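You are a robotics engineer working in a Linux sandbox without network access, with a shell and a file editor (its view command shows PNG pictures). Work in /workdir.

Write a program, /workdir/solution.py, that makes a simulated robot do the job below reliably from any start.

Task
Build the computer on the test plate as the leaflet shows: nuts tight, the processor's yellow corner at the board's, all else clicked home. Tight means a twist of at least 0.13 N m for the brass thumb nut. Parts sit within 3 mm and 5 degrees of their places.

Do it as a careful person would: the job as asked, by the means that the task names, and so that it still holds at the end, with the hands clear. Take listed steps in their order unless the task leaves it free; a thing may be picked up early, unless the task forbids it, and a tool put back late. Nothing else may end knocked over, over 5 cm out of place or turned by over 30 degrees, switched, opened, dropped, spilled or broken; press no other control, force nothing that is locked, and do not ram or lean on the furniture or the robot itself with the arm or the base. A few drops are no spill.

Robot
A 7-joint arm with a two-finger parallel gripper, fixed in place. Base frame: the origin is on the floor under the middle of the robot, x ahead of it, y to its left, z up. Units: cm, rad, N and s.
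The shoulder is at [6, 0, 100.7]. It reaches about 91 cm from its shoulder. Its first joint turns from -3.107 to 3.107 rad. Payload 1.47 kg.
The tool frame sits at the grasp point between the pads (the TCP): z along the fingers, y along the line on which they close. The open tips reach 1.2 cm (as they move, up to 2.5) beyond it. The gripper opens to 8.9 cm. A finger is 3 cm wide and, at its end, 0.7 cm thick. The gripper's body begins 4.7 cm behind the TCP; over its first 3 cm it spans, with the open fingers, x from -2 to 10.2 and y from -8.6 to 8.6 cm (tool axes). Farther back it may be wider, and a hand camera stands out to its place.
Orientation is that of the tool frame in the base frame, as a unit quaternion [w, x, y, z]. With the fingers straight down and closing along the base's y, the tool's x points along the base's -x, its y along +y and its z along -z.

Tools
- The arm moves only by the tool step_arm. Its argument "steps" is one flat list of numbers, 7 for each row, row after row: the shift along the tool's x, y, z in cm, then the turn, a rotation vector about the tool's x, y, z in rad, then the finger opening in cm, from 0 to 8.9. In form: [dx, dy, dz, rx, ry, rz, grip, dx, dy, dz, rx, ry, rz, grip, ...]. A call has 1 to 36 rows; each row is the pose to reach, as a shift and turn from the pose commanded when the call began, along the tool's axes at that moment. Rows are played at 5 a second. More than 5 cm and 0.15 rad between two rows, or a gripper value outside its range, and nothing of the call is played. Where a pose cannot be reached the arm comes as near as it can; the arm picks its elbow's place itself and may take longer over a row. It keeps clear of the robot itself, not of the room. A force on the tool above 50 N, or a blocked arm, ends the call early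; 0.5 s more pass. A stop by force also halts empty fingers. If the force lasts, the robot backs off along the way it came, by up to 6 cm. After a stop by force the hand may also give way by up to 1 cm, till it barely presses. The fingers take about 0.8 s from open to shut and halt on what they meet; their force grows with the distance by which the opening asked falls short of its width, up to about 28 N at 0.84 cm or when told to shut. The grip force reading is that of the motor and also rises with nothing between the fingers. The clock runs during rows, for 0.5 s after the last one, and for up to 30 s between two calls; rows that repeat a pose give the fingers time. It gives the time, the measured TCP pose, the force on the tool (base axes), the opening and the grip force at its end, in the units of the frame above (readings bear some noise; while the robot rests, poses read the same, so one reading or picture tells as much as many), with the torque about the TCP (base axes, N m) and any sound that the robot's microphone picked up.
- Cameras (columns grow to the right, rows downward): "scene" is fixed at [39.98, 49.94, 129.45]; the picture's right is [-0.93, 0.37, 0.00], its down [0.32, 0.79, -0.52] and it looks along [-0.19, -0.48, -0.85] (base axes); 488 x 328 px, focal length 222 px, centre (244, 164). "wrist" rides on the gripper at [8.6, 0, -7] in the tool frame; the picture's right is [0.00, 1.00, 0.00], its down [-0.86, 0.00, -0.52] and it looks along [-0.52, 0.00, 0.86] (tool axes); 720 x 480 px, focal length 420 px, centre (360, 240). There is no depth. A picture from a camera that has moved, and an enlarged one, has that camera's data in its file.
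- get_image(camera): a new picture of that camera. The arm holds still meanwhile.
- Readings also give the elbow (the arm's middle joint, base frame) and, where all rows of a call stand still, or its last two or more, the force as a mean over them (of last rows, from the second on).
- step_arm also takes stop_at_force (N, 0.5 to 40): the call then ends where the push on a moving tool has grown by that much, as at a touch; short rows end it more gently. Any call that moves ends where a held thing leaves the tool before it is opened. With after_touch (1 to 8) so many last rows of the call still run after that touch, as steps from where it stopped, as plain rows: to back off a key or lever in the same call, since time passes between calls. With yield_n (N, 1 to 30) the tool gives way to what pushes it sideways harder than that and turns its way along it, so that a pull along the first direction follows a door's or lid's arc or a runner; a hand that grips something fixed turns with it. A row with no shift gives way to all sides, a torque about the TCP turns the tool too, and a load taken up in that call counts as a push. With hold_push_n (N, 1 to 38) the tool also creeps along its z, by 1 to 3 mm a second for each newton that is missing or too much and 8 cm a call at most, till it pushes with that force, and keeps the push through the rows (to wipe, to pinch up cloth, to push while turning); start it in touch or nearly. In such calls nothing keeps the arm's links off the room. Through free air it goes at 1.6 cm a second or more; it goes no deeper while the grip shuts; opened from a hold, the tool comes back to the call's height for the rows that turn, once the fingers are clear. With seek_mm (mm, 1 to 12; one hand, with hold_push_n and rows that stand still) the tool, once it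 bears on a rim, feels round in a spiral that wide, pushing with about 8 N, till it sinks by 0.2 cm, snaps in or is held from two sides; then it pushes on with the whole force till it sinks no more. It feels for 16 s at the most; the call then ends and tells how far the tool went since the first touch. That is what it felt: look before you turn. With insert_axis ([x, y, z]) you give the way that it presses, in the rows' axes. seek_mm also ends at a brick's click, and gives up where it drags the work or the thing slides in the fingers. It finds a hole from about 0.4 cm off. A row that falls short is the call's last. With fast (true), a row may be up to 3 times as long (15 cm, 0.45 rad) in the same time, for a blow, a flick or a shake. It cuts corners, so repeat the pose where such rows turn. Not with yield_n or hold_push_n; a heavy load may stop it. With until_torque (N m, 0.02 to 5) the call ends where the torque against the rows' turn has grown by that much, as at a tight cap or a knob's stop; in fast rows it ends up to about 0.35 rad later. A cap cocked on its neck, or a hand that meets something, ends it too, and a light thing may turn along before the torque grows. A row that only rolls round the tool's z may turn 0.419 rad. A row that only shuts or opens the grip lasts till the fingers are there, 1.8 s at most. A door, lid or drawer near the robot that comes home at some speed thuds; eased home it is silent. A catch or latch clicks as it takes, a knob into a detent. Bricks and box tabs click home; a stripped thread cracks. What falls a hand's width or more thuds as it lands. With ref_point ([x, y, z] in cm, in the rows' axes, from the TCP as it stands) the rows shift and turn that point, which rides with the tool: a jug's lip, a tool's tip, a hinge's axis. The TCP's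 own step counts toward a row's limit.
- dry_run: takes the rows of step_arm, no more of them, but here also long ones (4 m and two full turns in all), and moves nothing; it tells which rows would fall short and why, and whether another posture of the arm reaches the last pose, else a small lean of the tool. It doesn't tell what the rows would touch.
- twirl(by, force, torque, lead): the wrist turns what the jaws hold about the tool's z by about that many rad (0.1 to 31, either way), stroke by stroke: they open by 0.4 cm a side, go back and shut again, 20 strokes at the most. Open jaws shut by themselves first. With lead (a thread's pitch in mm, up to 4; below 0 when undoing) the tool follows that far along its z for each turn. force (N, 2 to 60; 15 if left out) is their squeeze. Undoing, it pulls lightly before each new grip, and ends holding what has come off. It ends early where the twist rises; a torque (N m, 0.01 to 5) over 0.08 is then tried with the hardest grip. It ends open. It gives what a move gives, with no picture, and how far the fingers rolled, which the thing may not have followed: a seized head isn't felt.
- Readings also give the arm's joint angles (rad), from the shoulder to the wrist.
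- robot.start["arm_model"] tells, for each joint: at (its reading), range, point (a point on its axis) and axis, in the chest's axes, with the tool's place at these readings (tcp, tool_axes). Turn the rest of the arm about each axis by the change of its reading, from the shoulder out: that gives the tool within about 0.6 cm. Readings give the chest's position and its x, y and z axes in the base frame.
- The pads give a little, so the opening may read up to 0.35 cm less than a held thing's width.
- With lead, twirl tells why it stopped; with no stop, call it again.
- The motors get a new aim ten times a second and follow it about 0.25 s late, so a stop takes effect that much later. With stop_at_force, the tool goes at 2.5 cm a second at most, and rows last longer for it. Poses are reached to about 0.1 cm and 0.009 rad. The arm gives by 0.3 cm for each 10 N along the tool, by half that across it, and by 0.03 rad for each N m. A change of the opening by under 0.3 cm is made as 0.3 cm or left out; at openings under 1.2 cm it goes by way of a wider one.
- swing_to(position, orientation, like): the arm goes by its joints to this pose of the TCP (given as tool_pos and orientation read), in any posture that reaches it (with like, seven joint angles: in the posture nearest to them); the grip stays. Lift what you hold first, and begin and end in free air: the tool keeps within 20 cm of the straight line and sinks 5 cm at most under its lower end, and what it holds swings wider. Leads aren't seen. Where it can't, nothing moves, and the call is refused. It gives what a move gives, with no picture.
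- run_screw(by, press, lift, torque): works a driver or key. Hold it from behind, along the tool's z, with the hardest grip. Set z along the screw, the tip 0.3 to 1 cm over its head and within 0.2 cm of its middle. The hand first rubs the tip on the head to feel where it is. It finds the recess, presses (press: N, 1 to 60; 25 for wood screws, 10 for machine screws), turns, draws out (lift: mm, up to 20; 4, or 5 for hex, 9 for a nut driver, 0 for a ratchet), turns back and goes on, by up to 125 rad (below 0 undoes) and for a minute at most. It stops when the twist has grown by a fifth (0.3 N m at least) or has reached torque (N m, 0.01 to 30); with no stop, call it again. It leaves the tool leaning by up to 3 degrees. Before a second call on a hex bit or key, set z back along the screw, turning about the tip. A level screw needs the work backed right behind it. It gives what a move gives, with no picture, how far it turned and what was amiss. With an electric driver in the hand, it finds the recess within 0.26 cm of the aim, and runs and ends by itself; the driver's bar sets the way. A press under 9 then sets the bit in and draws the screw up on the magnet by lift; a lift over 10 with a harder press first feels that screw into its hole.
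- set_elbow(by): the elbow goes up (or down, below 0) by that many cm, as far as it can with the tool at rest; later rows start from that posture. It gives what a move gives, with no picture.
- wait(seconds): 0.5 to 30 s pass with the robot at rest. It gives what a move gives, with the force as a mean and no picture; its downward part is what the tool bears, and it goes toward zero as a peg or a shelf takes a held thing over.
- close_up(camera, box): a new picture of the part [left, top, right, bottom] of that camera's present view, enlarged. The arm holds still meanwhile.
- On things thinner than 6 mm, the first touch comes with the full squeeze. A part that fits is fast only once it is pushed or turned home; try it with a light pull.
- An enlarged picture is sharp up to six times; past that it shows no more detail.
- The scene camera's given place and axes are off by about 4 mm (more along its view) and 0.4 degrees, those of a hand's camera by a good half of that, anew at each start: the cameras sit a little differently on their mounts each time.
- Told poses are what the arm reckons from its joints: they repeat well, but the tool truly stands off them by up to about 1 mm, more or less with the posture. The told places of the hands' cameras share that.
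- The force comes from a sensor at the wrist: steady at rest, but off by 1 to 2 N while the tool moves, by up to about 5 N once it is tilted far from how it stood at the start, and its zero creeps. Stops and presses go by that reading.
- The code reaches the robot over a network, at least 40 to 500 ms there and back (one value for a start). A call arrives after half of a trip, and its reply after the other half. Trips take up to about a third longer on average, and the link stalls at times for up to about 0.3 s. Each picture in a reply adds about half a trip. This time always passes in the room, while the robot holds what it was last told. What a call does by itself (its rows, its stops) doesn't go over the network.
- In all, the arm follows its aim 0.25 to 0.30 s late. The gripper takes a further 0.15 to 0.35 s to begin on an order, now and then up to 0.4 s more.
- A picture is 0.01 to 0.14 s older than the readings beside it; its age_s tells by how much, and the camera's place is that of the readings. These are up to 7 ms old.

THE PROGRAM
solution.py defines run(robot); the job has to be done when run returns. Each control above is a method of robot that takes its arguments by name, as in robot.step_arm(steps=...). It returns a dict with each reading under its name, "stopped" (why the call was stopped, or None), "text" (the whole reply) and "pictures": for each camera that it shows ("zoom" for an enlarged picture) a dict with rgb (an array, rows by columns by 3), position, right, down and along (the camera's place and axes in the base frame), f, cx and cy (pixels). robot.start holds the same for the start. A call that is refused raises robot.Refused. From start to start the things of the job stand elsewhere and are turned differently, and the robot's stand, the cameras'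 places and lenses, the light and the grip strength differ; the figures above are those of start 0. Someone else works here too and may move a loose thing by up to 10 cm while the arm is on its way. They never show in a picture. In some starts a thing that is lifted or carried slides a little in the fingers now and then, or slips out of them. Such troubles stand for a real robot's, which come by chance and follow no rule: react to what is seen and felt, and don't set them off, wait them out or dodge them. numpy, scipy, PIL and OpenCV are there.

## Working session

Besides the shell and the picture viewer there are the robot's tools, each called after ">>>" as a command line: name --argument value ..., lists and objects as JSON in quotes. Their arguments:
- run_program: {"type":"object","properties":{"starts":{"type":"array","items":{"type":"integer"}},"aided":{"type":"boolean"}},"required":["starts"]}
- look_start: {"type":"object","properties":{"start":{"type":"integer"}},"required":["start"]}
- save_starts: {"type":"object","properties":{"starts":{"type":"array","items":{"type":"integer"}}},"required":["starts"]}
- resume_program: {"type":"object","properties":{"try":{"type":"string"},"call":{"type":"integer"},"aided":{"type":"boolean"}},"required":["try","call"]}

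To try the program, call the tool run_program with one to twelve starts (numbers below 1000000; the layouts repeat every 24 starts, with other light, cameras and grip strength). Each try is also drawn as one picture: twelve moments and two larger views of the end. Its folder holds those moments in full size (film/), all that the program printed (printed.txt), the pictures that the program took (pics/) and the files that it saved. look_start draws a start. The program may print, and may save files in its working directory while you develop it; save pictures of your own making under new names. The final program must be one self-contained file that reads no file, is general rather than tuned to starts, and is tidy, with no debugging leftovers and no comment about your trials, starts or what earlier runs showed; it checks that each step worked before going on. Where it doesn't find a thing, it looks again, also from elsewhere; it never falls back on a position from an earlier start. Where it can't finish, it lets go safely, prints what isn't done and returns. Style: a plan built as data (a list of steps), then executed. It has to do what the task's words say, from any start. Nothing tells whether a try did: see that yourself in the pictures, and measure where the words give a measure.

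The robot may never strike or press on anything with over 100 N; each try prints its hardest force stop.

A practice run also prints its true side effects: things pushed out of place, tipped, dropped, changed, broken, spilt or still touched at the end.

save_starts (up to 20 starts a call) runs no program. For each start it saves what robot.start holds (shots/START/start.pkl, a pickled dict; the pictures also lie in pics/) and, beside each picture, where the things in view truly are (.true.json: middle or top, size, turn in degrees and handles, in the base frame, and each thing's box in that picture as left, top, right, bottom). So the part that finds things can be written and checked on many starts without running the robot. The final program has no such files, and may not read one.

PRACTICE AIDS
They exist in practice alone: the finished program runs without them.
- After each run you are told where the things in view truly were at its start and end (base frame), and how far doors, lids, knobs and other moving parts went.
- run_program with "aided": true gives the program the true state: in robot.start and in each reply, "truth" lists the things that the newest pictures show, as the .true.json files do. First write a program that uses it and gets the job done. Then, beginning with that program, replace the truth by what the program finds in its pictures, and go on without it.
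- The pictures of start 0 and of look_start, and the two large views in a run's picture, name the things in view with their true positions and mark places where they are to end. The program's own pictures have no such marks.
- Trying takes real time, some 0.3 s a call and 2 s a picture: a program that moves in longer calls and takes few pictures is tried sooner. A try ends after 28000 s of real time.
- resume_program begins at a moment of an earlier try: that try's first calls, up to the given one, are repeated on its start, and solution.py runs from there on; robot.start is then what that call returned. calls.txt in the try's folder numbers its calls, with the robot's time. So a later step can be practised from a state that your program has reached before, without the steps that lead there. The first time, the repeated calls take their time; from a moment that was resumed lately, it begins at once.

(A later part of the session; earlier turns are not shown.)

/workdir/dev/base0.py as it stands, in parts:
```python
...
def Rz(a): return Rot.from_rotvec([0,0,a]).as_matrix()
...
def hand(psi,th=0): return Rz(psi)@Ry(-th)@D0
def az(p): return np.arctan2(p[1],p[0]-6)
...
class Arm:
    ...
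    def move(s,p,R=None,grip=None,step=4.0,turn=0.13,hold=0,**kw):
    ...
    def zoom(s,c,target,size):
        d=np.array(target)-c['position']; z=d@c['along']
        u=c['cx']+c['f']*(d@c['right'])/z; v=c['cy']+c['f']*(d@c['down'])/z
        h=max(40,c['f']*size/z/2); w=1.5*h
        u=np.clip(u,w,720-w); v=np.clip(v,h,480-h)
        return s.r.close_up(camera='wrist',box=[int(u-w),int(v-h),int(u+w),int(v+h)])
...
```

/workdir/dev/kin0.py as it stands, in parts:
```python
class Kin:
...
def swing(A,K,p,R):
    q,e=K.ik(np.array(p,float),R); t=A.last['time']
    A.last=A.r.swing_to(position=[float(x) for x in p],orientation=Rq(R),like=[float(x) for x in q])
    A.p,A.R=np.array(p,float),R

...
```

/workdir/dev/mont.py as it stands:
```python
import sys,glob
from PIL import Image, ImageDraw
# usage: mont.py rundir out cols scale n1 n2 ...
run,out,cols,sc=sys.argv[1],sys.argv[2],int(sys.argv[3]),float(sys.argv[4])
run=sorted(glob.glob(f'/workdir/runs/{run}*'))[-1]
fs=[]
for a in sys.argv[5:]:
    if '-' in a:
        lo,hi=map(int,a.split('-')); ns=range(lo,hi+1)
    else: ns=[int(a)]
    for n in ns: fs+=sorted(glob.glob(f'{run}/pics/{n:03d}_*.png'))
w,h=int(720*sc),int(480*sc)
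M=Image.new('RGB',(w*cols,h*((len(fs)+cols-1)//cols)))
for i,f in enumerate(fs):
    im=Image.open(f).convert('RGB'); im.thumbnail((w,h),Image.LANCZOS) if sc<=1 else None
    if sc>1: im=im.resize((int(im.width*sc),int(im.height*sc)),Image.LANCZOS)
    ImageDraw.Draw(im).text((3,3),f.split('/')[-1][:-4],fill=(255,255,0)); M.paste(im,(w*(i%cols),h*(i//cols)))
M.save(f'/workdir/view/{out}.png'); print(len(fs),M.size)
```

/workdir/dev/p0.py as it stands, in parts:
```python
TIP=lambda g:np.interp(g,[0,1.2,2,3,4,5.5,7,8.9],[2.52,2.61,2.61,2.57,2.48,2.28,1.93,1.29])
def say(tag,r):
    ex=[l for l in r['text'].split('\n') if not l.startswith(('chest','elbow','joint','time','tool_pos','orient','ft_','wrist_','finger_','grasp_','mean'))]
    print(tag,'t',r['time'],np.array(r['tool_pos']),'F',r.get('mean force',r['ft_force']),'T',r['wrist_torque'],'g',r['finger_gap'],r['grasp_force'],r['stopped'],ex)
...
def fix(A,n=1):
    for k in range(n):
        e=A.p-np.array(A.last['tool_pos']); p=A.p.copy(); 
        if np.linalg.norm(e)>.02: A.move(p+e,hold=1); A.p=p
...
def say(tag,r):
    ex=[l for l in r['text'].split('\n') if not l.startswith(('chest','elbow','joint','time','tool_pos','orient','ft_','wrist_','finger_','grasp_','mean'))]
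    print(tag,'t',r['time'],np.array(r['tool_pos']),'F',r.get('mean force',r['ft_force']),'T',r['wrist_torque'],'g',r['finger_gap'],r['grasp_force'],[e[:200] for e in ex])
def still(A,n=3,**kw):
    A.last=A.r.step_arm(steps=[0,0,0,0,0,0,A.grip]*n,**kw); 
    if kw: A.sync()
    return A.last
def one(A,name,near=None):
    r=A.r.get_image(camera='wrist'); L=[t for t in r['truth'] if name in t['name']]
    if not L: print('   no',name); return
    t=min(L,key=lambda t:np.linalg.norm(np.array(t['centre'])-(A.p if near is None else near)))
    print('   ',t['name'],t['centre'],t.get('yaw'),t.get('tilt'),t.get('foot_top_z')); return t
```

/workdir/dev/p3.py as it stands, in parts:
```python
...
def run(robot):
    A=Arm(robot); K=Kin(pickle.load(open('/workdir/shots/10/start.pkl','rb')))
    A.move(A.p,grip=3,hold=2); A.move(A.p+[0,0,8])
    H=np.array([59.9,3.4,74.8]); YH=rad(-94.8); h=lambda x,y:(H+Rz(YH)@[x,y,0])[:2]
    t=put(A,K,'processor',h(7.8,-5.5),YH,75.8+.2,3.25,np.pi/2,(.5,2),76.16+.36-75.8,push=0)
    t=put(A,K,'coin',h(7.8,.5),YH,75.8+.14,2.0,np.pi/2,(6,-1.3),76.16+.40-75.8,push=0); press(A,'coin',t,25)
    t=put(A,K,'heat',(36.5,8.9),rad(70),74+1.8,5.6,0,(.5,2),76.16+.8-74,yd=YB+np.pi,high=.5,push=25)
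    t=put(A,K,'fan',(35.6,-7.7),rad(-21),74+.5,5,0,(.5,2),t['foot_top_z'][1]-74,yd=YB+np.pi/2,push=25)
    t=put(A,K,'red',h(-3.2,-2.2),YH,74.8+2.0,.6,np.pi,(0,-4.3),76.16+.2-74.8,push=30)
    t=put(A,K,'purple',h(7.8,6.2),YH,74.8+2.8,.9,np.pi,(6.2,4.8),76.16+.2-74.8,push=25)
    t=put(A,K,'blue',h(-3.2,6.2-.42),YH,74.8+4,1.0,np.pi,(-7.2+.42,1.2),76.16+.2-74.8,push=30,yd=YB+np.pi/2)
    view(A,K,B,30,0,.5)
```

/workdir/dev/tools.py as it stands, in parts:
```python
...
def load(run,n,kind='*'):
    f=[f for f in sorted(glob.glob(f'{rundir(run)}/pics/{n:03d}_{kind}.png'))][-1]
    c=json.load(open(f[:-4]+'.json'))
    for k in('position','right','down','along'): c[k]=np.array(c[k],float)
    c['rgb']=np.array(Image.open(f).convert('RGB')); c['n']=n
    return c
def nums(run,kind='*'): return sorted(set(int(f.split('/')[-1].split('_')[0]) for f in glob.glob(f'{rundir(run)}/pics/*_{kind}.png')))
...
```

View /workdir/runs/012_start10/film.png

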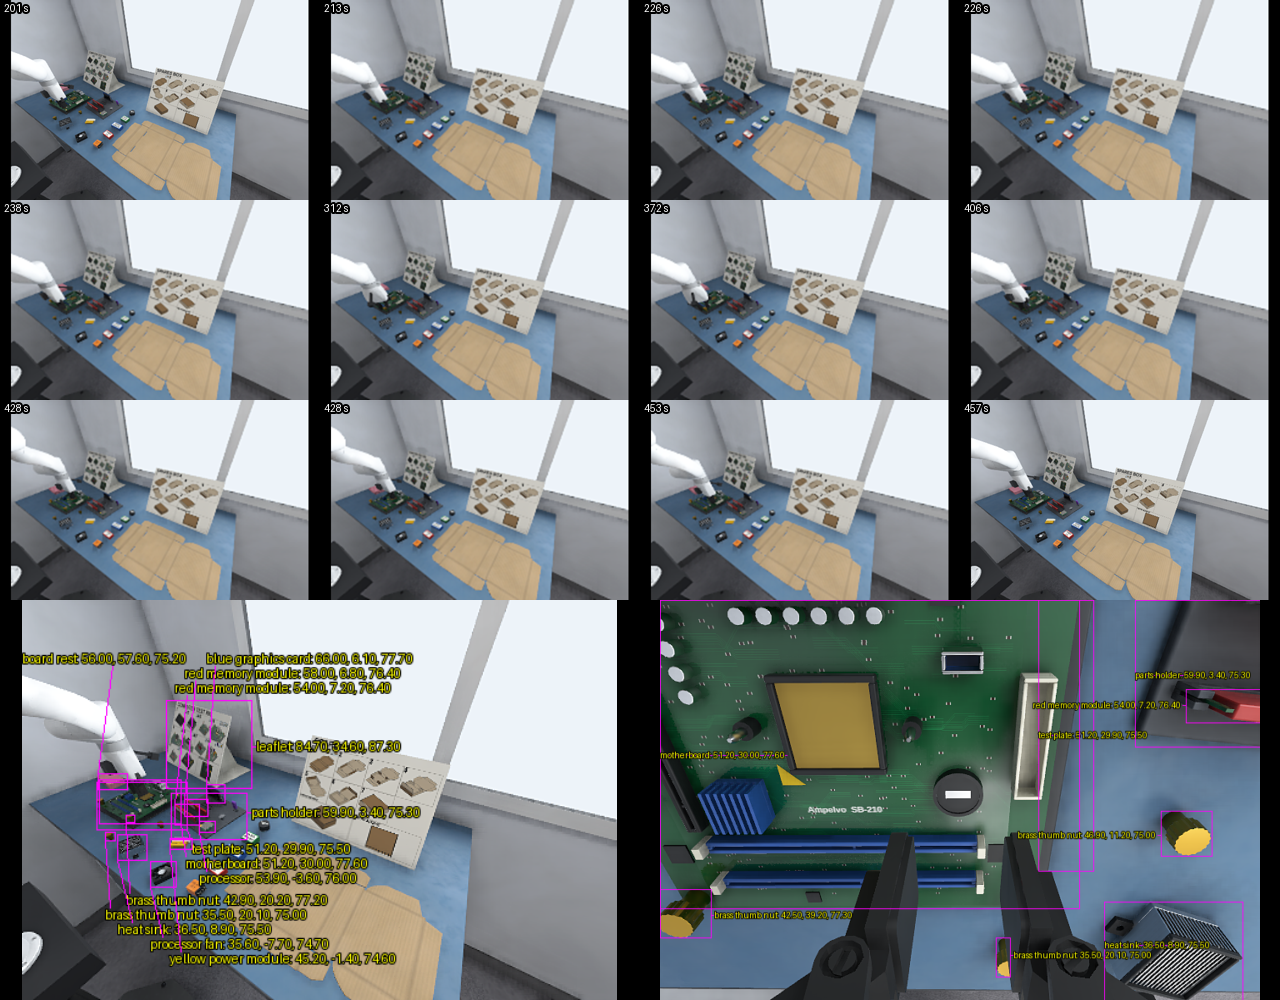

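```bash
cd /workdir; cat > dev/p4.py <<'E'
def run(robot):
    A=Arm(robot); K=Kin(pickle.load(open('/workdir/shots/10/start.pkl','rb')))
    A.move(A.p,grip=3,hold=2); A.move(A.p+[0,0,8])
    H=np.array([59.9,3.4,74.8]); YH=rad(-94.8); h=lambda x,y:(H+Rz(YH)@[x,y,0])[:2]
    R=hand(YH+np.pi/2)
    def probe(xy,z,tag):
        A.move([*xy,z+3.2],hold=1); fix(A); f0=still(A,3)['mean force'][2]; A.move([*xy,z+2],step=.1,stop_at_force=2); r=still(A,3); o=[(r['tool_pos'][2],round(r['mean force'][2]-f0,2))]
        for k in range(2): A.move(A.p-[0,0,.1]); r=still(A,3); o.append((r['tool_pos'][2],round(r['mean force'][2]-f0,2)))
        print(tag,A.grip,o); A.move(A.p+[0,0,3])
    swing(A,K,[*h(7.8,.5),84],R)
    A.grip=1.2; still(A,3); probe(h(7.8,.5),76.12,'coin top')
    A.grip=2.6; still(A,3); probe(h(7.8,.5),74.8,'base')
    for z in(78.2,78.3,78.35,78.4,78.45):
        A.move([*h(7.8,.5),z+.5],grip=2.6,hold=1); A.move([*h(7.8,.5),z],hold=1); fix(A); say('grip',A.move(A.p,grip=0,hold=3)); 
        if A.last['finger_gap']<1: break
        A.move(A.p+[0,0,1],hold=2); one(A,'coin'); c=A.r.get_image(camera='wrist')['pictures']['wrist']; A.zoom(c,A.p-[0,0,2.5],4); A.move(A.p-[0,0,1],step=.3,hold=1); A.move(A.p,grip=2.6,hold=2)
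    A.move(A.p+[0,0,3],grip=2.6)
    A.move([*h(7.8,-5.5),81],hold=2); probe(h(7.8,-5.5),76.23,'lid top')
    A.grip=3.5; still(A,3); probe(h(7.8,-5.5),75.95,'pcb top')
    for z in(78.1,78.2,78.3,78.35,78.4):
        A.move([*h(7.8,-5.5),z+.5],grip=4.4,hold=1); A.move([*h(7.8,-5.5),z],hold=1); fix(A); say('grip',A.move(A.p,grip=0,hold=3)); 
        if A.last['finger_gap']<1: break
        A.move(A.p+[0,0,1],hold=2); one(A,'processor'); c=A.r.get_image(camera='wrist')['pictures']['wrist']; A.zoom(c,A.p-[0,0,2.5],5); A.move(A.p-[0,0,1],step=.3,hold=1); A.move(A.p,grip=4.4,hold=2)
E
cat dev/base0.py dev/kin0.py dev/p0.py dev/p4.py > solution.py
```

```text
(no output)
```

>>> resume_program --try "011_start10" --call 85 --aided true

```text
start 10: the program ran to its end; ended at 556 s after 140 calls; force stops 0; side effects: none; picture: runs/013_start10/film.png
truly, at the start (base frame, cm): test plate middle [51.3, 30.0, 75.5], turned -89.0 degrees; motherboard middle [56.0, 57.6, 78.1], turned -94.0 degrees; processor middle [53.8, -3.9, 76.0], turned -95.0 degrees; brass thumb nut middle [36.3, 35.9, 75.0], turned -144.0 degrees; brass thumb nut middle [33.5, 32.0, 75.0], turned -98.0 degrees; brass thumb nut middle [35.5, 20.1, 75.0], turned -39.0 degrees; brass thumb nut middle [46.9, 11.2, 75.0], turned 87.0 degrees; coin cell middle [59.7, -4.4, 76.0], turned -95.0 degrees; heat sink middle [36.5, 8.9, 75.5], turned 70.0 degrees; processor fan middle [35.6, -7.7, 74.7], turned -21.0 degrees; red memory module middle [54.0, 7.2, 76.4], turned -95.0 degrees; red memory module middle [58.0, 6.8, 76.4], turned -95.0 degrees; yellow power module middle [45.2, -1.4, 74.6], turned 29.0 degrees; purple licence dongle middle [65.4, -4.9, 76.9], turned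 -95.0 degrees; blue graphics card middle [66.0, 6.1, 77.7], turned 175.0 degrees; relay middle [37.1, -19.9, 75.1], turned -87.0 degrees
truly, at the end (base frame, cm): test plate middle [51.2, 29.9, 75.5], turned -89.0 degrees; motherboard middle [51.2, 30.0, 77.6], turned -89.0 degrees; processor middle [53.7, -3.9, 76.0], turned -95.0 degrees; brass thumb nut middle [42.9, 20.2, 77.2], turned 162.0 degrees; brass thumb nut middle [35.5, 20.1, 75.0], turned -39.0 degrees; brass thumb nut middle [46.9, 11.2, 75.0], turned 87.0 degrees; coin cell middle [59.7, -4.4, 76.0], turned -95.0 degrees; heat sink middle [36.5, 8.9, 75.5], turned 70.0 degrees; processor fan middle [35.6, -7.7, 74.7], turned -21.0 degrees; red memory module middle [54.0, 7.2, 76.4], turned -95.0 degrees; red memory module middle [58.0, 6.8, 76.4], turned -95.0 degrees; yellow power module middle [45.2, -1.4, 74.6], turned 29.0 degrees; blue graphics card middle [65.9, 6.1, 77.7], turned 175.0 degrees; parts holder middle [59.9, 3.4, 75.3], turned -95.0 degrees; sensor pack middle [50.5, -19.7, 75.1], turned -88.0 degrees; bulb pack middle [57.2, -19.7, 75.0], turned -92.0 degrees
coin top 1.2 [(78.63, 0.24), (78.62, 2.4), (78.61, 4.58)]
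base 2.6 [(77.31, 0.16), (77.31, 2.32), (77.31, 4.42)]
grip t 441.8 [59.74 -4.38 78.21] F [-0.13, -0.19, 0.61] T [0.03, -0.01, 0.0] g 1.99 27.8 []
    coin cell [59.7, -4.4, 77.0] -95.0 1 [76.8, 77.1]
grip t 451.1 [59.79 -4.42 78.29] F [-0.19, -0.1, 0.55] T [0.01, 0.0, 0.0] g 1.96 27.9 []
    coin cell [59.7, -4.4, 76.9] -95.0 0 [76.8, 77.1]
grip t 460.9 [59.76 -4.4  78.37] F [-0.01, -0.28, 0.53] T [0.03, 0.0, 0.0] g 1.96 28.5 []
    coin cell [59.7, -4.4, 76.9] -95.0 1 [76.7, 77.1]
grip t 470.6 [59.76 -4.41 78.38] F [-0.2, -0.1, 0.76] T [0.03, 0.0, 0.02] g 1.96 28.2 []
    coin cell [59.7, -4.4, 77.0] -95.0 2 [76.8, 77.2]
grip t 480.7 [59.76 -4.41 78.55] F [-0.38, -0.11, 2.13] T [0.05, 0.02, 0.0] g 0.0 21.5 []
lid top 2.6 [(78.74, 0.15), (78.73, 2.39), (78.72, 4.59)]
pcb top 3.5 [(78.37, 0.5), (78.36, 2.6), (78.35, 3.91)]
grip t 514.3 [53.7 -3.9 78.1] F [-0.05, -0.3, 0.55] T [0.02, -0.02, 0.0] g 3.74 28.7 []
    processor [53.7, -3.9, 77.0] -95.0 0 [76.8, 77.3]
grip t 523.0 [53.82 -3.93 78.36] F [-0.38, -0.67, 3.21] T [0.06, 0.05, 0.0] g 3.29 27.3 []
    processor [53.6, -3.9, 76.8] -95.0 0 [76.6, 77.1]
grip t 531.5 [53.81 -3.92 78.42] F [0.07, -0.23, 2.22] T [0.04, -0.04, 0.0] g 3.29 28.1 []
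    processor [53.7, -3.9, 76.9] -95.0 0 [76.6, 77.1]
grip t 541.2 [53.75 -3.9  78.38] F [0.13, -0.2, 1.2] T [0.03, 0.01, 0.01] g 3.29 27.6 []
    processor [53.6, -3.9, 77.0] -95.0 1 [76.8, 77.3]
grip t 550.9 [53.78 -3.91 78.43] F [0.11, -0.21, 0.6] T [0.06, 0.03, 0.0] g 3.29 28.0 []
    processor [53.7, -3.9, 76.9] -95.0 0 [76.7, 77.2]
```

```bash
cd /workdir
sed -i 's/\[2.52,2.61,2.61,2.57,2.48,2.28,1.93,1.29\]/[2.42,2.51,2.51,2.47,2.38,2.18,1.83,1.19]/' dev/p0.py
sed -i 's/75.8+.2,3.25/75.8+.13,3.25/; s/75.8+.14,2.0/75.8+.01,2.0/' dev/p3.py
cat dev/base0.py dev/kin0.py dev/p0.py dev/p3.py > solution.py
```

```text
(no output)
```

>>> resume_program --try "011_start10" --call 85 --aided true

```text
start 10: the program ran to its end; ended at 633 s after 172 calls; force stops 0; side effects: none; picture: runs/014_start10/film.png
truly, at the start (base frame, cm): test plate middle [51.3, 30.0, 75.5], turned -89.0 degrees; motherboard middle [56.0, 57.6, 78.1], turned -94.0 degrees; processor middle [53.8, -3.9, 76.0], turned -95.0 degrees; brass thumb nut middle [36.3, 35.9, 75.0], turned -144.0 degrees; brass thumb nut middle [33.5, 32.0, 75.0], turned -98.0 degrees; brass thumb nut middle [35.5, 20.1, 75.0], turned -39.0 degrees; brass thumb nut middle [46.9, 11.2, 75.0], turned 87.0 degrees; coin cell middle [59.7, -4.4, 76.0], turned -95.0 degrees; heat sink middle [36.5, 8.9, 75.5], turned 70.0 degrees; processor fan middle [35.6, -7.7, 74.7], turned -21.0 degrees; red memory module middle [54.0, 7.2, 76.4], turned -95.0 degrees; red memory module middle [58.0, 6.8, 76.4], turned -95.0 degrees; yellow power module middle [45.2, -1.4, 74.6], turned 29.0 degrees; purple licence dongle middle [65.4, -4.9, 76.9], turned -95.0 degrees; blue graphics card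 middle [66.0, 6.1, 77.7], turned 175.0 degrees; relay middle [37.1, -19.9, 75.1], turned -87.0 degrees
truly, at the end (base frame, cm): test plate middle [51.1, 29.8, 75.5], turned -88.0 degrees; motherboard middle [51.0, 29.8, 77.6], turned -89.0 degrees; brass thumb nut middle [42.3, 39.0, 77.3], turned -101.0 degrees; brass thumb nut middle [42.8, 20.0, 77.2], turned 162.0 degrees; brass thumb nut middle [35.5, 20.1, 75.0], turned -39.0 degrees; brass thumb nut middle [46.9, 11.2, 75.0], turned 87.0 degrees; coin cell middle [49.9, 23.8, 76.8], turned -90.0 degrees; heat sink middle [53.0, 29.4, 78.5], turned 91.0 degrees; processor fan middle [53.0, 29.4, 80.4], turned 1.0 degrees; red memory module middle [54.0, 7.2, 76.4], turned -95.0 degrees; red memory module middle [46.7, 29.7, 78.0], turned -89.0 degrees; yellow power module middle [45.2, -1.4, 74.6], turned 29.0 degrees; purple licence dongle middle [56.0, 23.8, 78.9], turned -89.0 degrees; blue graphics card middle [52.0, 36.6, 79.3], turned -88.0 degrees; board rest middle [56.0, 57.6, 75.2], turned -94.0 degrees; parts holder middle [59.9, 3.4, 75.3], turned -95.0 degrees
 29.7, 78.0] -89.0 0 [76.4, 79.6]
== purple
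down t 569.0 [65.48 -4.96 80.06] F [-0.2, -0.5, 0.5] T [0.09, -0.02, 0.0] g 1.89 0.0 []
grip t 571.0 [65.48 -4.96 80.06] F [0.06, -0.25, 0.51] T [0.06, 0.02, 0.01] g 0.91 28.0 []
lift t 572.8 [65.41 -4.96 82.05] F [-0.01, -0.27, 0.27] T [0.05, -0.03, 0.0] g 0.91 28.3 []
    purple licence dongle [56.1, 23.9, 80.0] -89.0 1 [77.9, 82.1]
[56.125 23.809 76.16 ]
touch t 580.3 [56.11 23.86 82.76] F [0.1, -0.6, 0.7] T [0.09, 0.02, 0.0] g 0.88 28.3 ["stopped in row 5: the force on the tool changed by as much as was asked; the commanded pose now lies on the row's line, as far along as the tool got"]
    above seat 1.1125000000000114
    purple licence dongle [56.1, 23.9, 79.6] -89.0 1 [77.5, 81.7]
push t 586.1 [56.03 23.8  81.82] F [-1.01, -1.08, 9.63] T [0.08, 0.02, 0.0] g 0.88 28.1 ['the tool went since the first touch: [-0.18, -0.1, -0.93]', 'heard: snap', 'stopped in row 8: it sank and bears again, or is held from two sides; the commanded pose is now the measured one']
    above seat 0.17249999999999943
    purple licence dongle [56.0, 23.8, 78.7] -89.0 2 [76.6, 80.8]
open t 589.2 [56.   23.82 82.12] F [0.34, -0.12, 0.3] T [0.02, 0.06, -0.01] g 1.89 0.1 []
    purple licence dongle [56.0, 23.8, 78.9] -89.0 1 [76.8, 81.1]
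== blue
down t 598.3 [65.96  6.13 81.3 ] F [0.1, -0.3, 0.3] T [0.05, 0.03, 0.0] g 1.89 0.0 []
grip t 600.1 [65.96  6.12 81.31] F [0.28, -0.24, 0.51] T [0.06, 0.04, -0.03] g 0.94 27.9 []
lift t 602.1 [65.97  6.12 83.32] F [0.17, -0.16, -0.3] T [0.02, 0.05, 0.0] g 0.94 27.5 []
    blue graphics card [52.4, 36.8, 80.3] -90.0 2 [77.2, 83.4]
[52.367 36.744 76.16 ]
touch t 609.6 [52.43 36.86 83.98] F [-0.1, -0.6, 0.8] T [0.1, -0.04, 0.01] g 0.94 27.9 ["stopped in row 4: the force on the tool changed by as much as was asked; the commanded pose now lies on the row's line, as far along as the tool got"]
    above seat 1.125
    blue graphics card [52.4, 36.9, 79.9] -90.0 2 [76.9, 83.0]
push t 623.5 [52.02 36.63 83.32] F [-1.34, -1.64, 7.85] T [0.03, -0.02, -0.05] g 0.94 27.9 ['the tool went since the first touch: [-0.35, -0.2, -0.63]', 'heard: snap', 'stopped in row 8: it sank and bears again, or is held from two sides; the commanded pose is now the measured one']
    above seat 0.4649999999999892
    blue graphics card [52.1, 36.7, 79.3] -88.0 0 [76.4, 82.2]
open t 626.7 [51.99 36.64 83.41] F [0.28, -0.13, 0.09] T [0.02, -0.01, 0.0] g 1.99 0.1 []
    blue graphics card [52.0, 36.6, 79.3] -88.0 0 [76.4, 82.2]
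```

```bash
cd /workdir; head -58 runs/014*/printed.txt | cut -c1-260 | sed 's/"stopped in row.*//; s/.stopped in row.*//'; python3 dev/mont.py 014 a 4 .5 $(python3 -c "
import sys; sys.path.insert(0,'dev')
from tools import *
print(*nums('014','zoom'),nums('014')[-1])")
```

```text
== processor
down t 415.1 [53.75 -3.93 78.34] F [-0.1, -0.2, 0.3] T [0.04, -0.03, -0.01] g 4.2 0.0 []
grip t 416.9 [53.77 -3.92 78.43] F [0.06, -0.14, 1.42] T [0.03, 0.01, 0.0] g 3.29 27.8 []
lift t 418.7 [53.71 -3.92 80.38] F [-0.31, -0.27, 0.11] T [0.04, -0.04, -0.01] g 3.29 27.6 []
    processor [53.2, 29.5, 78.2] -89.0 0 [78.0, 78.5]
[53.256 29.474 76.16 ]
touch t 427.2 [53.27 29.47 79.18] F [-0.2, -0.1, 0.9] T [0.05, -0.01, 0.03] g 3.29 28.3 [
    above seat 0.08250000000001023
    processor [53.2, 29.5, 76.8] -89.0 0 [76.5, 77.0]
open t 429.9 [53.27 29.47 79.16] F [-0.17, 0.07, 0.26] T [0.08, -0.03, 0.01] g 4.23 0.1 []
    processor [53.2, 29.5, 76.7] -89.0 0 [76.5, 77.0]
== coin
down t 439.7 [59.72 -4.46 78.25] F [-0.2, -0.3, 0.6] T [0.06, -0.03, -0.01] g 3.01 0.2 []
grip t 441.7 [59.72 -4.46 78.25] F [-0.17, -0.12, 0.53] T [0.03, -0.02, -0.01] g 1.99 28.1 []
lift t 443.5 [59.76 -4.4  80.34] F [-0.19, -0.28, 0.44] T [0.04, -0.03, 0.0] g 1.99 27.9 []
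    coin cell [50.0, 23.9, 78.4] -90.0 1 [78.2, 78.5]
[50.023 23.935 76.16 ]
touch t 451.9 [50.03 23.94 79.21] F [-0.3, -0.5, 1.1] T [0.03, -0.01, 0.01] g 1.99 28.3 [
    above seat 0.12999999999998124
    coin cell [50.0, 24.0, 76.9] -90.0 1 [76.8, 77.1]
open t 454.8 [50.04 23.9  79.21] F [-0.21, -0.23, 0.43] T [0.06, -0.04, 0.0] g 3.04 0.0 []
    coin cell [50.0, 23.9, 76.9] -90.0 0 [76.7, 77.1]
press t 462.6 [50.   23.92 79.36] F [-1.1, -0.8, 2.6] T [0.03, 0.01, 0.0] g 0.0 21.7 ['heard: snap', 
-0.12000000000000455
    coin cell [50.0, 23.9, 76.8] -90.0 0 [76.6, 76.9]
== heat
down t 472.7 [36.48  8.9  77.92] F [-0.1, -0.1, 0.5] T [0.04, -0.03, 0.01] g 6.61 0.1 []
grip t 474.7 [36.49  8.9  77.94] F [0.0, -0.16, 0.46] T [0.0, -0.04, 0.01] g 5.6 27.9 []
lift t 476.4 [36.45  8.91 79.91] F [-0.09, -0.19, -0.82] T [0.06, -0.02, 0.0] g 5.6 27.4 []
    heat sink [53.3, 29.4, 80.5] 91.0 0 [79.0, 82.0]
[53.256 29.474 76.16 ]
touch t 484.8 [53.25 29.5  81.06] F [0.0, 0.0, 0.4] T [0.08, 0.06, 0.01] g 5.6 27.9 [
    above seat 0.14333333333334508
    heat sink [53.2, 29.5, 78.6] 91.0 0 [77.1, 80.1]
push t 492.6 [53.22 29.51 80.92] F [-1.36, -0.29, 7.79] T [-0.13, 0.29, 0.0] g 5.6 27.9 ['the tool went since the first touch: [-0.05, -0.01, -0.12]', 'heard: snap', 
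    above seat 0.0033333333333445125
    heat sink [53.2, 29.5, 78.5] 91.0 0 [77.0, 80.0]
open t 496.6 [53.16 29.48 80.93] F [0.27, -0.03, 0.19] T [0.04, 0.04, 0.01] g 6.54 0.2 []
    heat sink [53.2, 29.5, 78.5] 91.0 0 [77.0, 80.0]
== fan
down t 505.3 [35.61 -7.7  76.72] F [0.2, -0.4, 0.7] T [0.07, 0.01, 0.01] g 5.95 0.1 []
grip t 507.1 [35.61 -7.7  76.74] F [-0.02, -0.24, 0.47] T [0.04, 0.01, 0.0] g 5.0 27.7 []
lift t 508.9 [35.57 -7.69 78.79] F [-0.05, -0.08, 0.26] T [-0.01, 0.01, -0.01] g 5.0 27.0 []
    processor fan [53.3, 29.5, 82.3] 1.0 0 [81.5, 83.0]
[53.256 29.474 76.16 ]
touch t 517.9 [53.31 29.46 82.73] F [0.1, 0.0, 0.4] T [0.02, 0.02, -0.01] g 5.0 27.4 [
    above seat -0.01666666666666572
    processor fan [53.3, 29.5, 80.7] 1.0 0 [80.0, 81.5]
push t 526.1 [53.2  29.42 82.31] F [-1.05, -0.2, 8.16] T [-0.05, 0.06, 0.0] g 5.0 27.3 ['the tool went since the first touch: [-0.03, -0.03, -0.13]', 'heard: snap', 
    above seat -0.4366666666666674
    processor fan [53.2, 29.5, 80.4] 1.0 0 [79.6, 81.1]
open t 529.2 [53.17 29.44 82.41] F [0.46, -0.05, -0.08] T [0.07, 0.01, 0.01] g 5.98 0.1 []
    processor fan [53.2, 29.5, 80.4] 1.0 0 [79.6, 81.1]
== red
down t 539.6 [57.96  6.76 79.24] F [0.0, -0.3, 0.6] T [0.07, -0.01, -0.01] g 1.57 0.1 []
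grip t 541.6 [57.99  6.76 79.26] F [0.32, -0.12, 0.44] T [0.05, -0.02, -0.1] g 0.63 27.4 []
lift t 543.4 [57.99  6.75 81.29] F [-0.03, -0.14, 0.04] T [0.06, -0.03, 0.0] g 0.59 27.8 []
    red memory module [47.0, 29.9, 79.5] -89.0 0 [77.9, 81.1]
15 (1440, 960)
```

View /workdir/view/a.png

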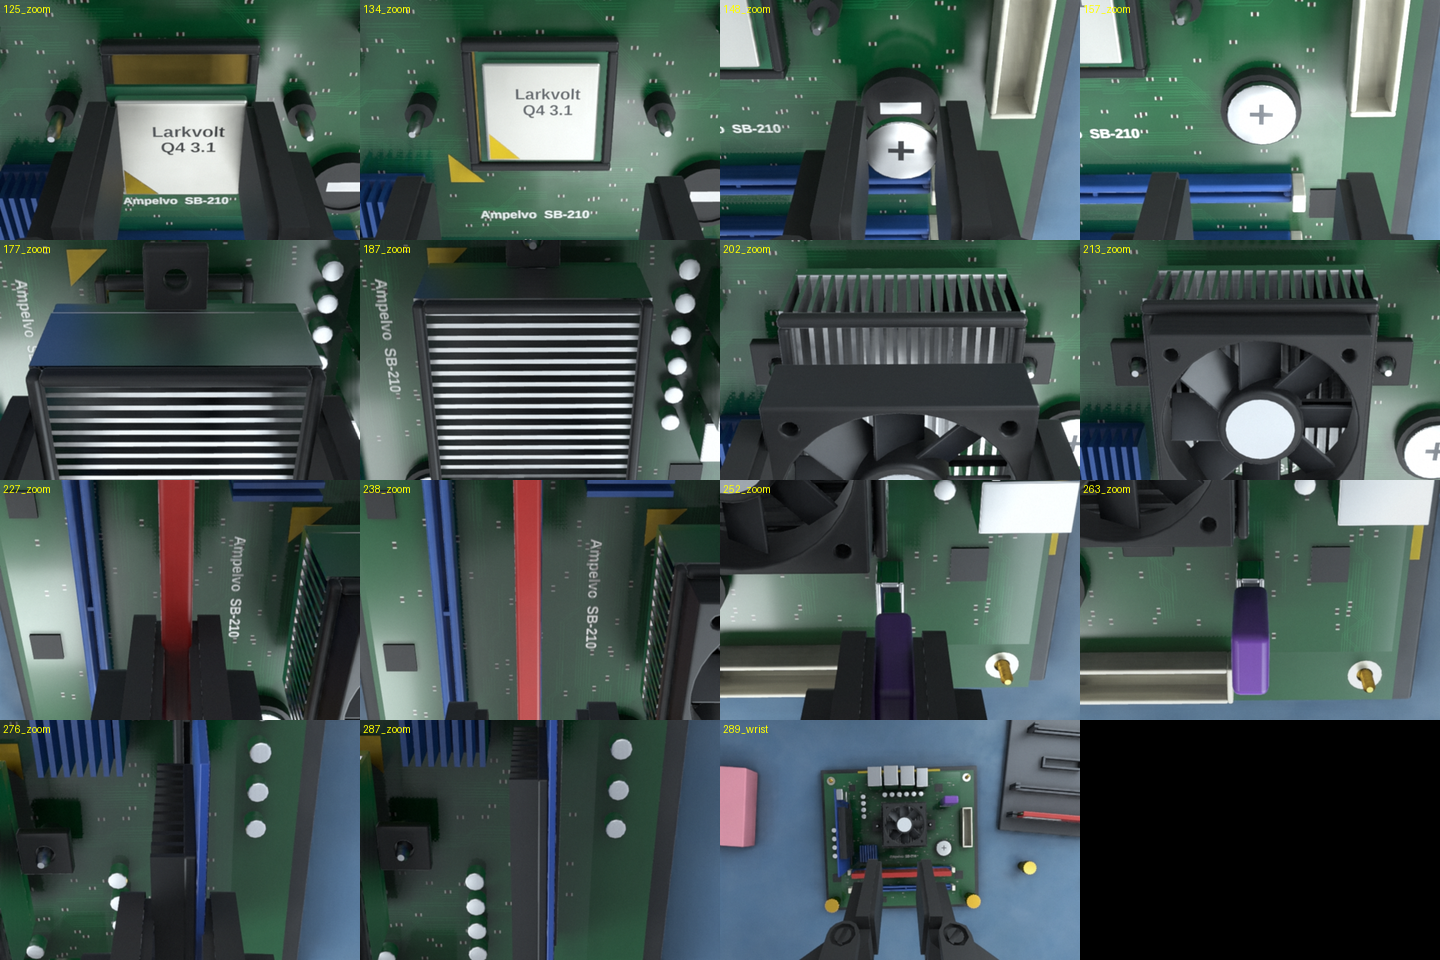

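```bash
cd /workdir; sed -n 59,66p runs/014*/printed.txt | cut -c1-230
ls view; ls runs/002*/pics runs/004*/pics | grep png | tr '\n' ' '
```

```text
[46.95  29.897 76.16 ]
touch t 551.2 [47.   29.94 81.35] F [0.0, -0.2, 1.0] T [0.05, 0.01, 0.01] g 0.59 27.4 ["stopped in row 7: the force on the tool changed by as much as was asked; the commanded pose now lies on the row's line, as far along as the to
    above seat 0.5249999999999915
    red memory module [47.0, 30.0, 78.5] -89.0 0 [76.9, 80.1]
push t 555.9 [46.88 29.8  80.85] F [-1.3, -0.7, 8.84] T [-0.01, 0.01, 0.0] g 0.59 27.3 ['the tool went since the first touch: [-0.14, -0.11, -0.51]', 'heard: snap', 'stopped in row 8: it sank and bears again, or is held from two s
    above seat 0.024999999999991473
    red memory module [46.9, 29.9, 78.0] -89.0 0 [76.4, 79.6]
open t 559.0 [46.76 29.71 80.84] F [0.38, -0.25, 0.35] T [0.04, 0.01, 0.0] g 1.61 0.1 []
a.png
b.png
leaf.png
m_scene0.png
m_scene1.png
m_wrist0.png
m_wrist1.png
000_scene.png 000_wrist.png 000_scene.png 000_wrist.png 002_wrist.png 003_zoom.png 004_zoom.png 005_zoom.png 006_zoom.png 009_wrist.png 010_zoom.png 
```

```bash
cd /workdir; python3 dev/mont.py 004 a 2 1 3-6 10
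```

```text
5 (1440, 1440)
```

View /workdir/view/a.png

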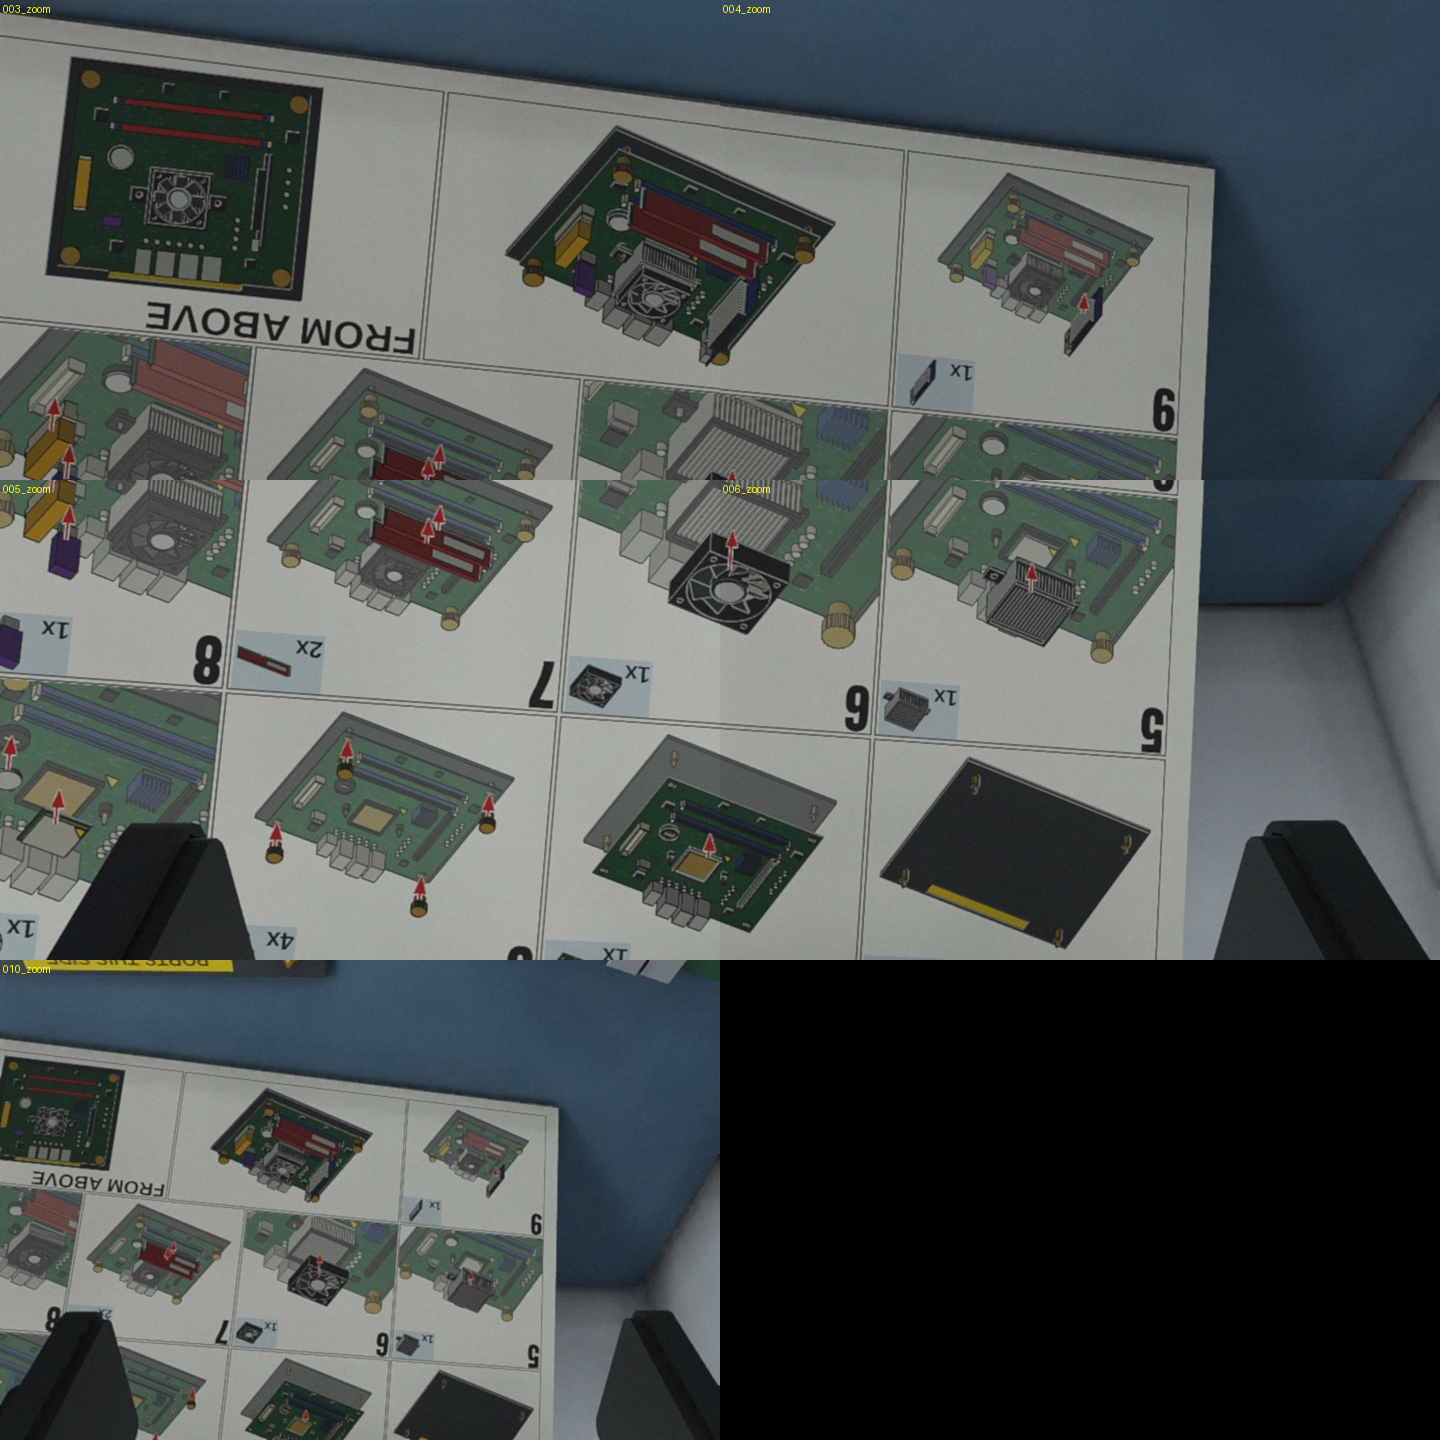

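>>> save_starts --starts '[1000,1001,1002,1003,1004,1005,1006,1007,1008,1009,1010,1011]'

```text
shots/1000: start.pkl, pics/000_scene.true.json, pics/000_wrist.true.json
shots/1001: start.pkl, pics/000_scene.true.json, pics/000_wrist.true.json
shots/1002: start.pkl, pics/000_scene.true.json, pics/000_wrist.true.json
shots/1003: start.pkl, pics/000_scene.true.json, pics/000_wrist.true.json
shots/1004: start.pkl, pics/000_scene.true.json, pics/000_wrist.true.json
shots/1005: start.pkl, pics/000_scene.true.json, pics/000_wrist.true.json
shots/1006: start.pkl, pics/000_scene.true.json, pics/000_wrist.true.json
shots/1007: start.pkl, pics/000_scene.true.json, pics/000_wrist.true.json
shots/1008: start.pkl, pics/000_scene.true.json, pics/000_wrist.true.json
shots/1009: start.pkl, pics/000_scene.true.json, pics/000_wrist.true.json
shots/1010: start.pkl, pics/000_scene.true.json, pics/000_wrist.true.json
shots/1011: start.pkl, pics/000_scene.true.json, pics/000_wrist.true.json
```

```bash
cd /workdir; python3 - <<'E'
import json,glob,pickle,numpy as np
np.set_printoptions(precision=5,suppress=True,linewidth=200)
from scipy.spatial.transform import Rotation as Rot
for s in [0,6,16,17,1000,1001,1002,1003,1008,1009,1010]:
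    st=pickle.load(open(f'shots/{s}/start.pkl','rb')); T={}
    for f in sorted(glob.glob(f'shots/{s}/pics/*.true.json')):
        t=json.load(open(f)); t=t if isinstance(t,list) else t['things']
        for x in t: T[x['name']]=x
    c=st['pictures']['wrist']; q=st['orientation']; R=Rot.from_quat([*q[1:],q[0]]).as_matrix()
    print(s,st['tool_pos'],q,st['chest position'],T['test plate']['centre'],T['test plate']['yaw'],R.T@(np.array(c['position'])-st['tool_pos']),c['f'])
print(c['position'],c['along'],c['right'],list(c))
E
grep -h -o "leaflet middle[^;]*" runs/*/*.txt | sort | uniq | head; ls runs/009*/; python3 -c "
import json;print(json.load(open('/workdir/runs/009_start10/pics/003_wrist.json')))"; ls runs/009*/pics | head -8
```

```text
0 [29.7, 44.07, 105.09] [0.0, 0.001, 1.0, 0.0] [-0.02, 0.01, 100.7] [64.4, 27.6, 75.5] -91.0 [ 8.59014  0.06282 -7.03   ] 420.1
6 [46.3, -22.04, 102.9] [0.0, 0.0, 1.0, 0.0] [0.01, -0.01, 100.71] [67.0, -0.7, 75.5] -133.0 [ 8.58  0.06 -7.04] 420.1
16 [39.06, 2.62, 107.52] [0.0, 0.0, 1.0, 0.0] [-0.0, -0.0, 100.68] [63.6, 22.4, 75.5] -175.0 [ 8.47 -0.05 -7.04] 420.1
17 [26.75, 35.77, 108.26] [0.0, 0.0, 1.0, 0.0] [-0.01, 0.0, 100.71] [47.9, 32.9, 75.5] -96.0 [ 8.54  0.09 -7.  ] 420.1
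1000 [44.45, 12.96, 100.2] [0.0, 0.001, 1.0, -0.001] [0.01, 0.01, 100.7] [63.6, 22.4, 75.5] -175.0 [ 8.52993 -0.0512  -7.06993] 420.1
1001 [36.78, 35.47, 104.19] [0.0, 0.001, 1.0, 0.0] [-0.01, 0.01, 100.69] [47.9, 32.9, 75.5] -96.0 [ 8.50008  0.033   -7.03   ] 420.1
1002 [32.93, 39.92, 99.49] [0.0, 0.001, 1.0, 0.0] [-0.01, -0.01, 100.7] [67.4, 34.3, 75.5] -87.0 [ 8.55986 -0.07712 -7.04   ] 420.1
1003 [46.3, -0.03, 97.91] [0.002, 0.002, 1.0, 0.0] [0.0, 0.01, 100.69] [65.6, 24.0, 75.5] -91.0 [ 8.46218  0.0261  -7.0139 ] 420.1
1008 [29.52, 39.52, 99.53] [0.0, 0.0, 1.0, 0.0] [-0.01, -0.0, 100.68] [64.4, 27.6, 75.5] -91.0 [ 8.54 -0.06 -7.06] 420.1
1009 [30.58, 39.74, 100.91] [0.0, 0.001, 1.0, 0.0] [-0.01, -0.0, 100.7] [68.6, 28.5, 75.5] -173.0 [ 8.49    -0.00698 -7.04   ] 420.1
1010 [47.99, 21.45, 102.59] [0.0, 0.002, 1.0, 0.0] [-0.02, -0.01, 100.71] [59.1, 32.8, 75.5] 90.0 [ 8.47017  0.02612 -7.04   ] 420.1
[ 39.52  21.51 109.63] [ 0.5172 -0.0022 -0.8559] [ 0.0034  1.     -0.0005] ['position', 'right', 'down', 'along', 'f', 'cx', 'cy', 'age_s', 'rgb']
calls.txt
film
film.png
pics
printed.txt
solution.py
{'position': [48.12, 41.19, 124.72], 'right': [0.7071, -0.7071, 0.0017], 'down': [-0.7032, -0.7034, -0.1037], 'along': [0.0745, 0.072, -0.9947], 'f': 420.1, 'cx': 360.0, 'cy': 240.0, 'age_s': 0.039}
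000_scene.json
000_scene.png
000_wrist.json
000_wrist.png
002_wrist.json
002_wrist.png
003_wrist.json
003_wrist.png
```

```bash
cd /workdir; cat > dev/s1.py <<'E'
def run(robot):
    A=Arm(robot); K=Kin(robot.start); A.grip=0; still(A,2); L=[]
    def shot(tag):
        r=robot.get_image(camera='wrist'); c=r['pictures']['wrist']
        L.append(dict(tag=tag,pic=c,truth=r['truth'],tool_pos=A.last['tool_pos'],orientation=A.last['orientation'],gap=A.last['finger_gap'],q=A.last['joint angles'])); return r
    T={}
    for a in (58,34,10,-14,-38):
        R=hand(rad(a),.543+.17); cam=np.array([6+47*np.cos(rad(a)),47*np.sin(rad(a)),129])
        swing(A,K,cam-R@[8.55,0,-7.03],R); r=shot('survey')
        for t in r['truth']: T[t['name']]=t
    h=np.array(T['parts holder']['centre']); y=rad(T['parts holder']['yaw']); c=h+Rz(y)@[6,-3,.7]
    def near(tag,c,d,psi,th):
        R=hand(psi,th); p=np.array(c)-R@np.array([-0.517,0,0.856])*d-R@np.array([8.6,0,-7]); swing(A,K,p,R); shot(tag)
    for k,d in((0,24),(1.6,21),(-1.6,21),(2.6,24),(-2.6,30)): near('calib',c,d,az(c)+k,.25 if k==0 else 0)
    for n in('yellow power module','heat sink','processor fan','brass thumb nut'):
        if n in T: c=T[n]['centre']; near(n,c,24,az(c),.75 if np.hypot(c[0]-6,c[1])>45 else .2)
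    c=T['test plate']['centre']; near('plate',c,34,az(c),.6)
    c=T['motherboard']['centre']; near('board',c,34,az(c),.85)
    pickle.dump(L,open('data.pkl','wb'))
E
cat dev/base0.py dev/kin0.py dev/p0.py dev/s1.py > solution.py
```

```text
(no output)
```

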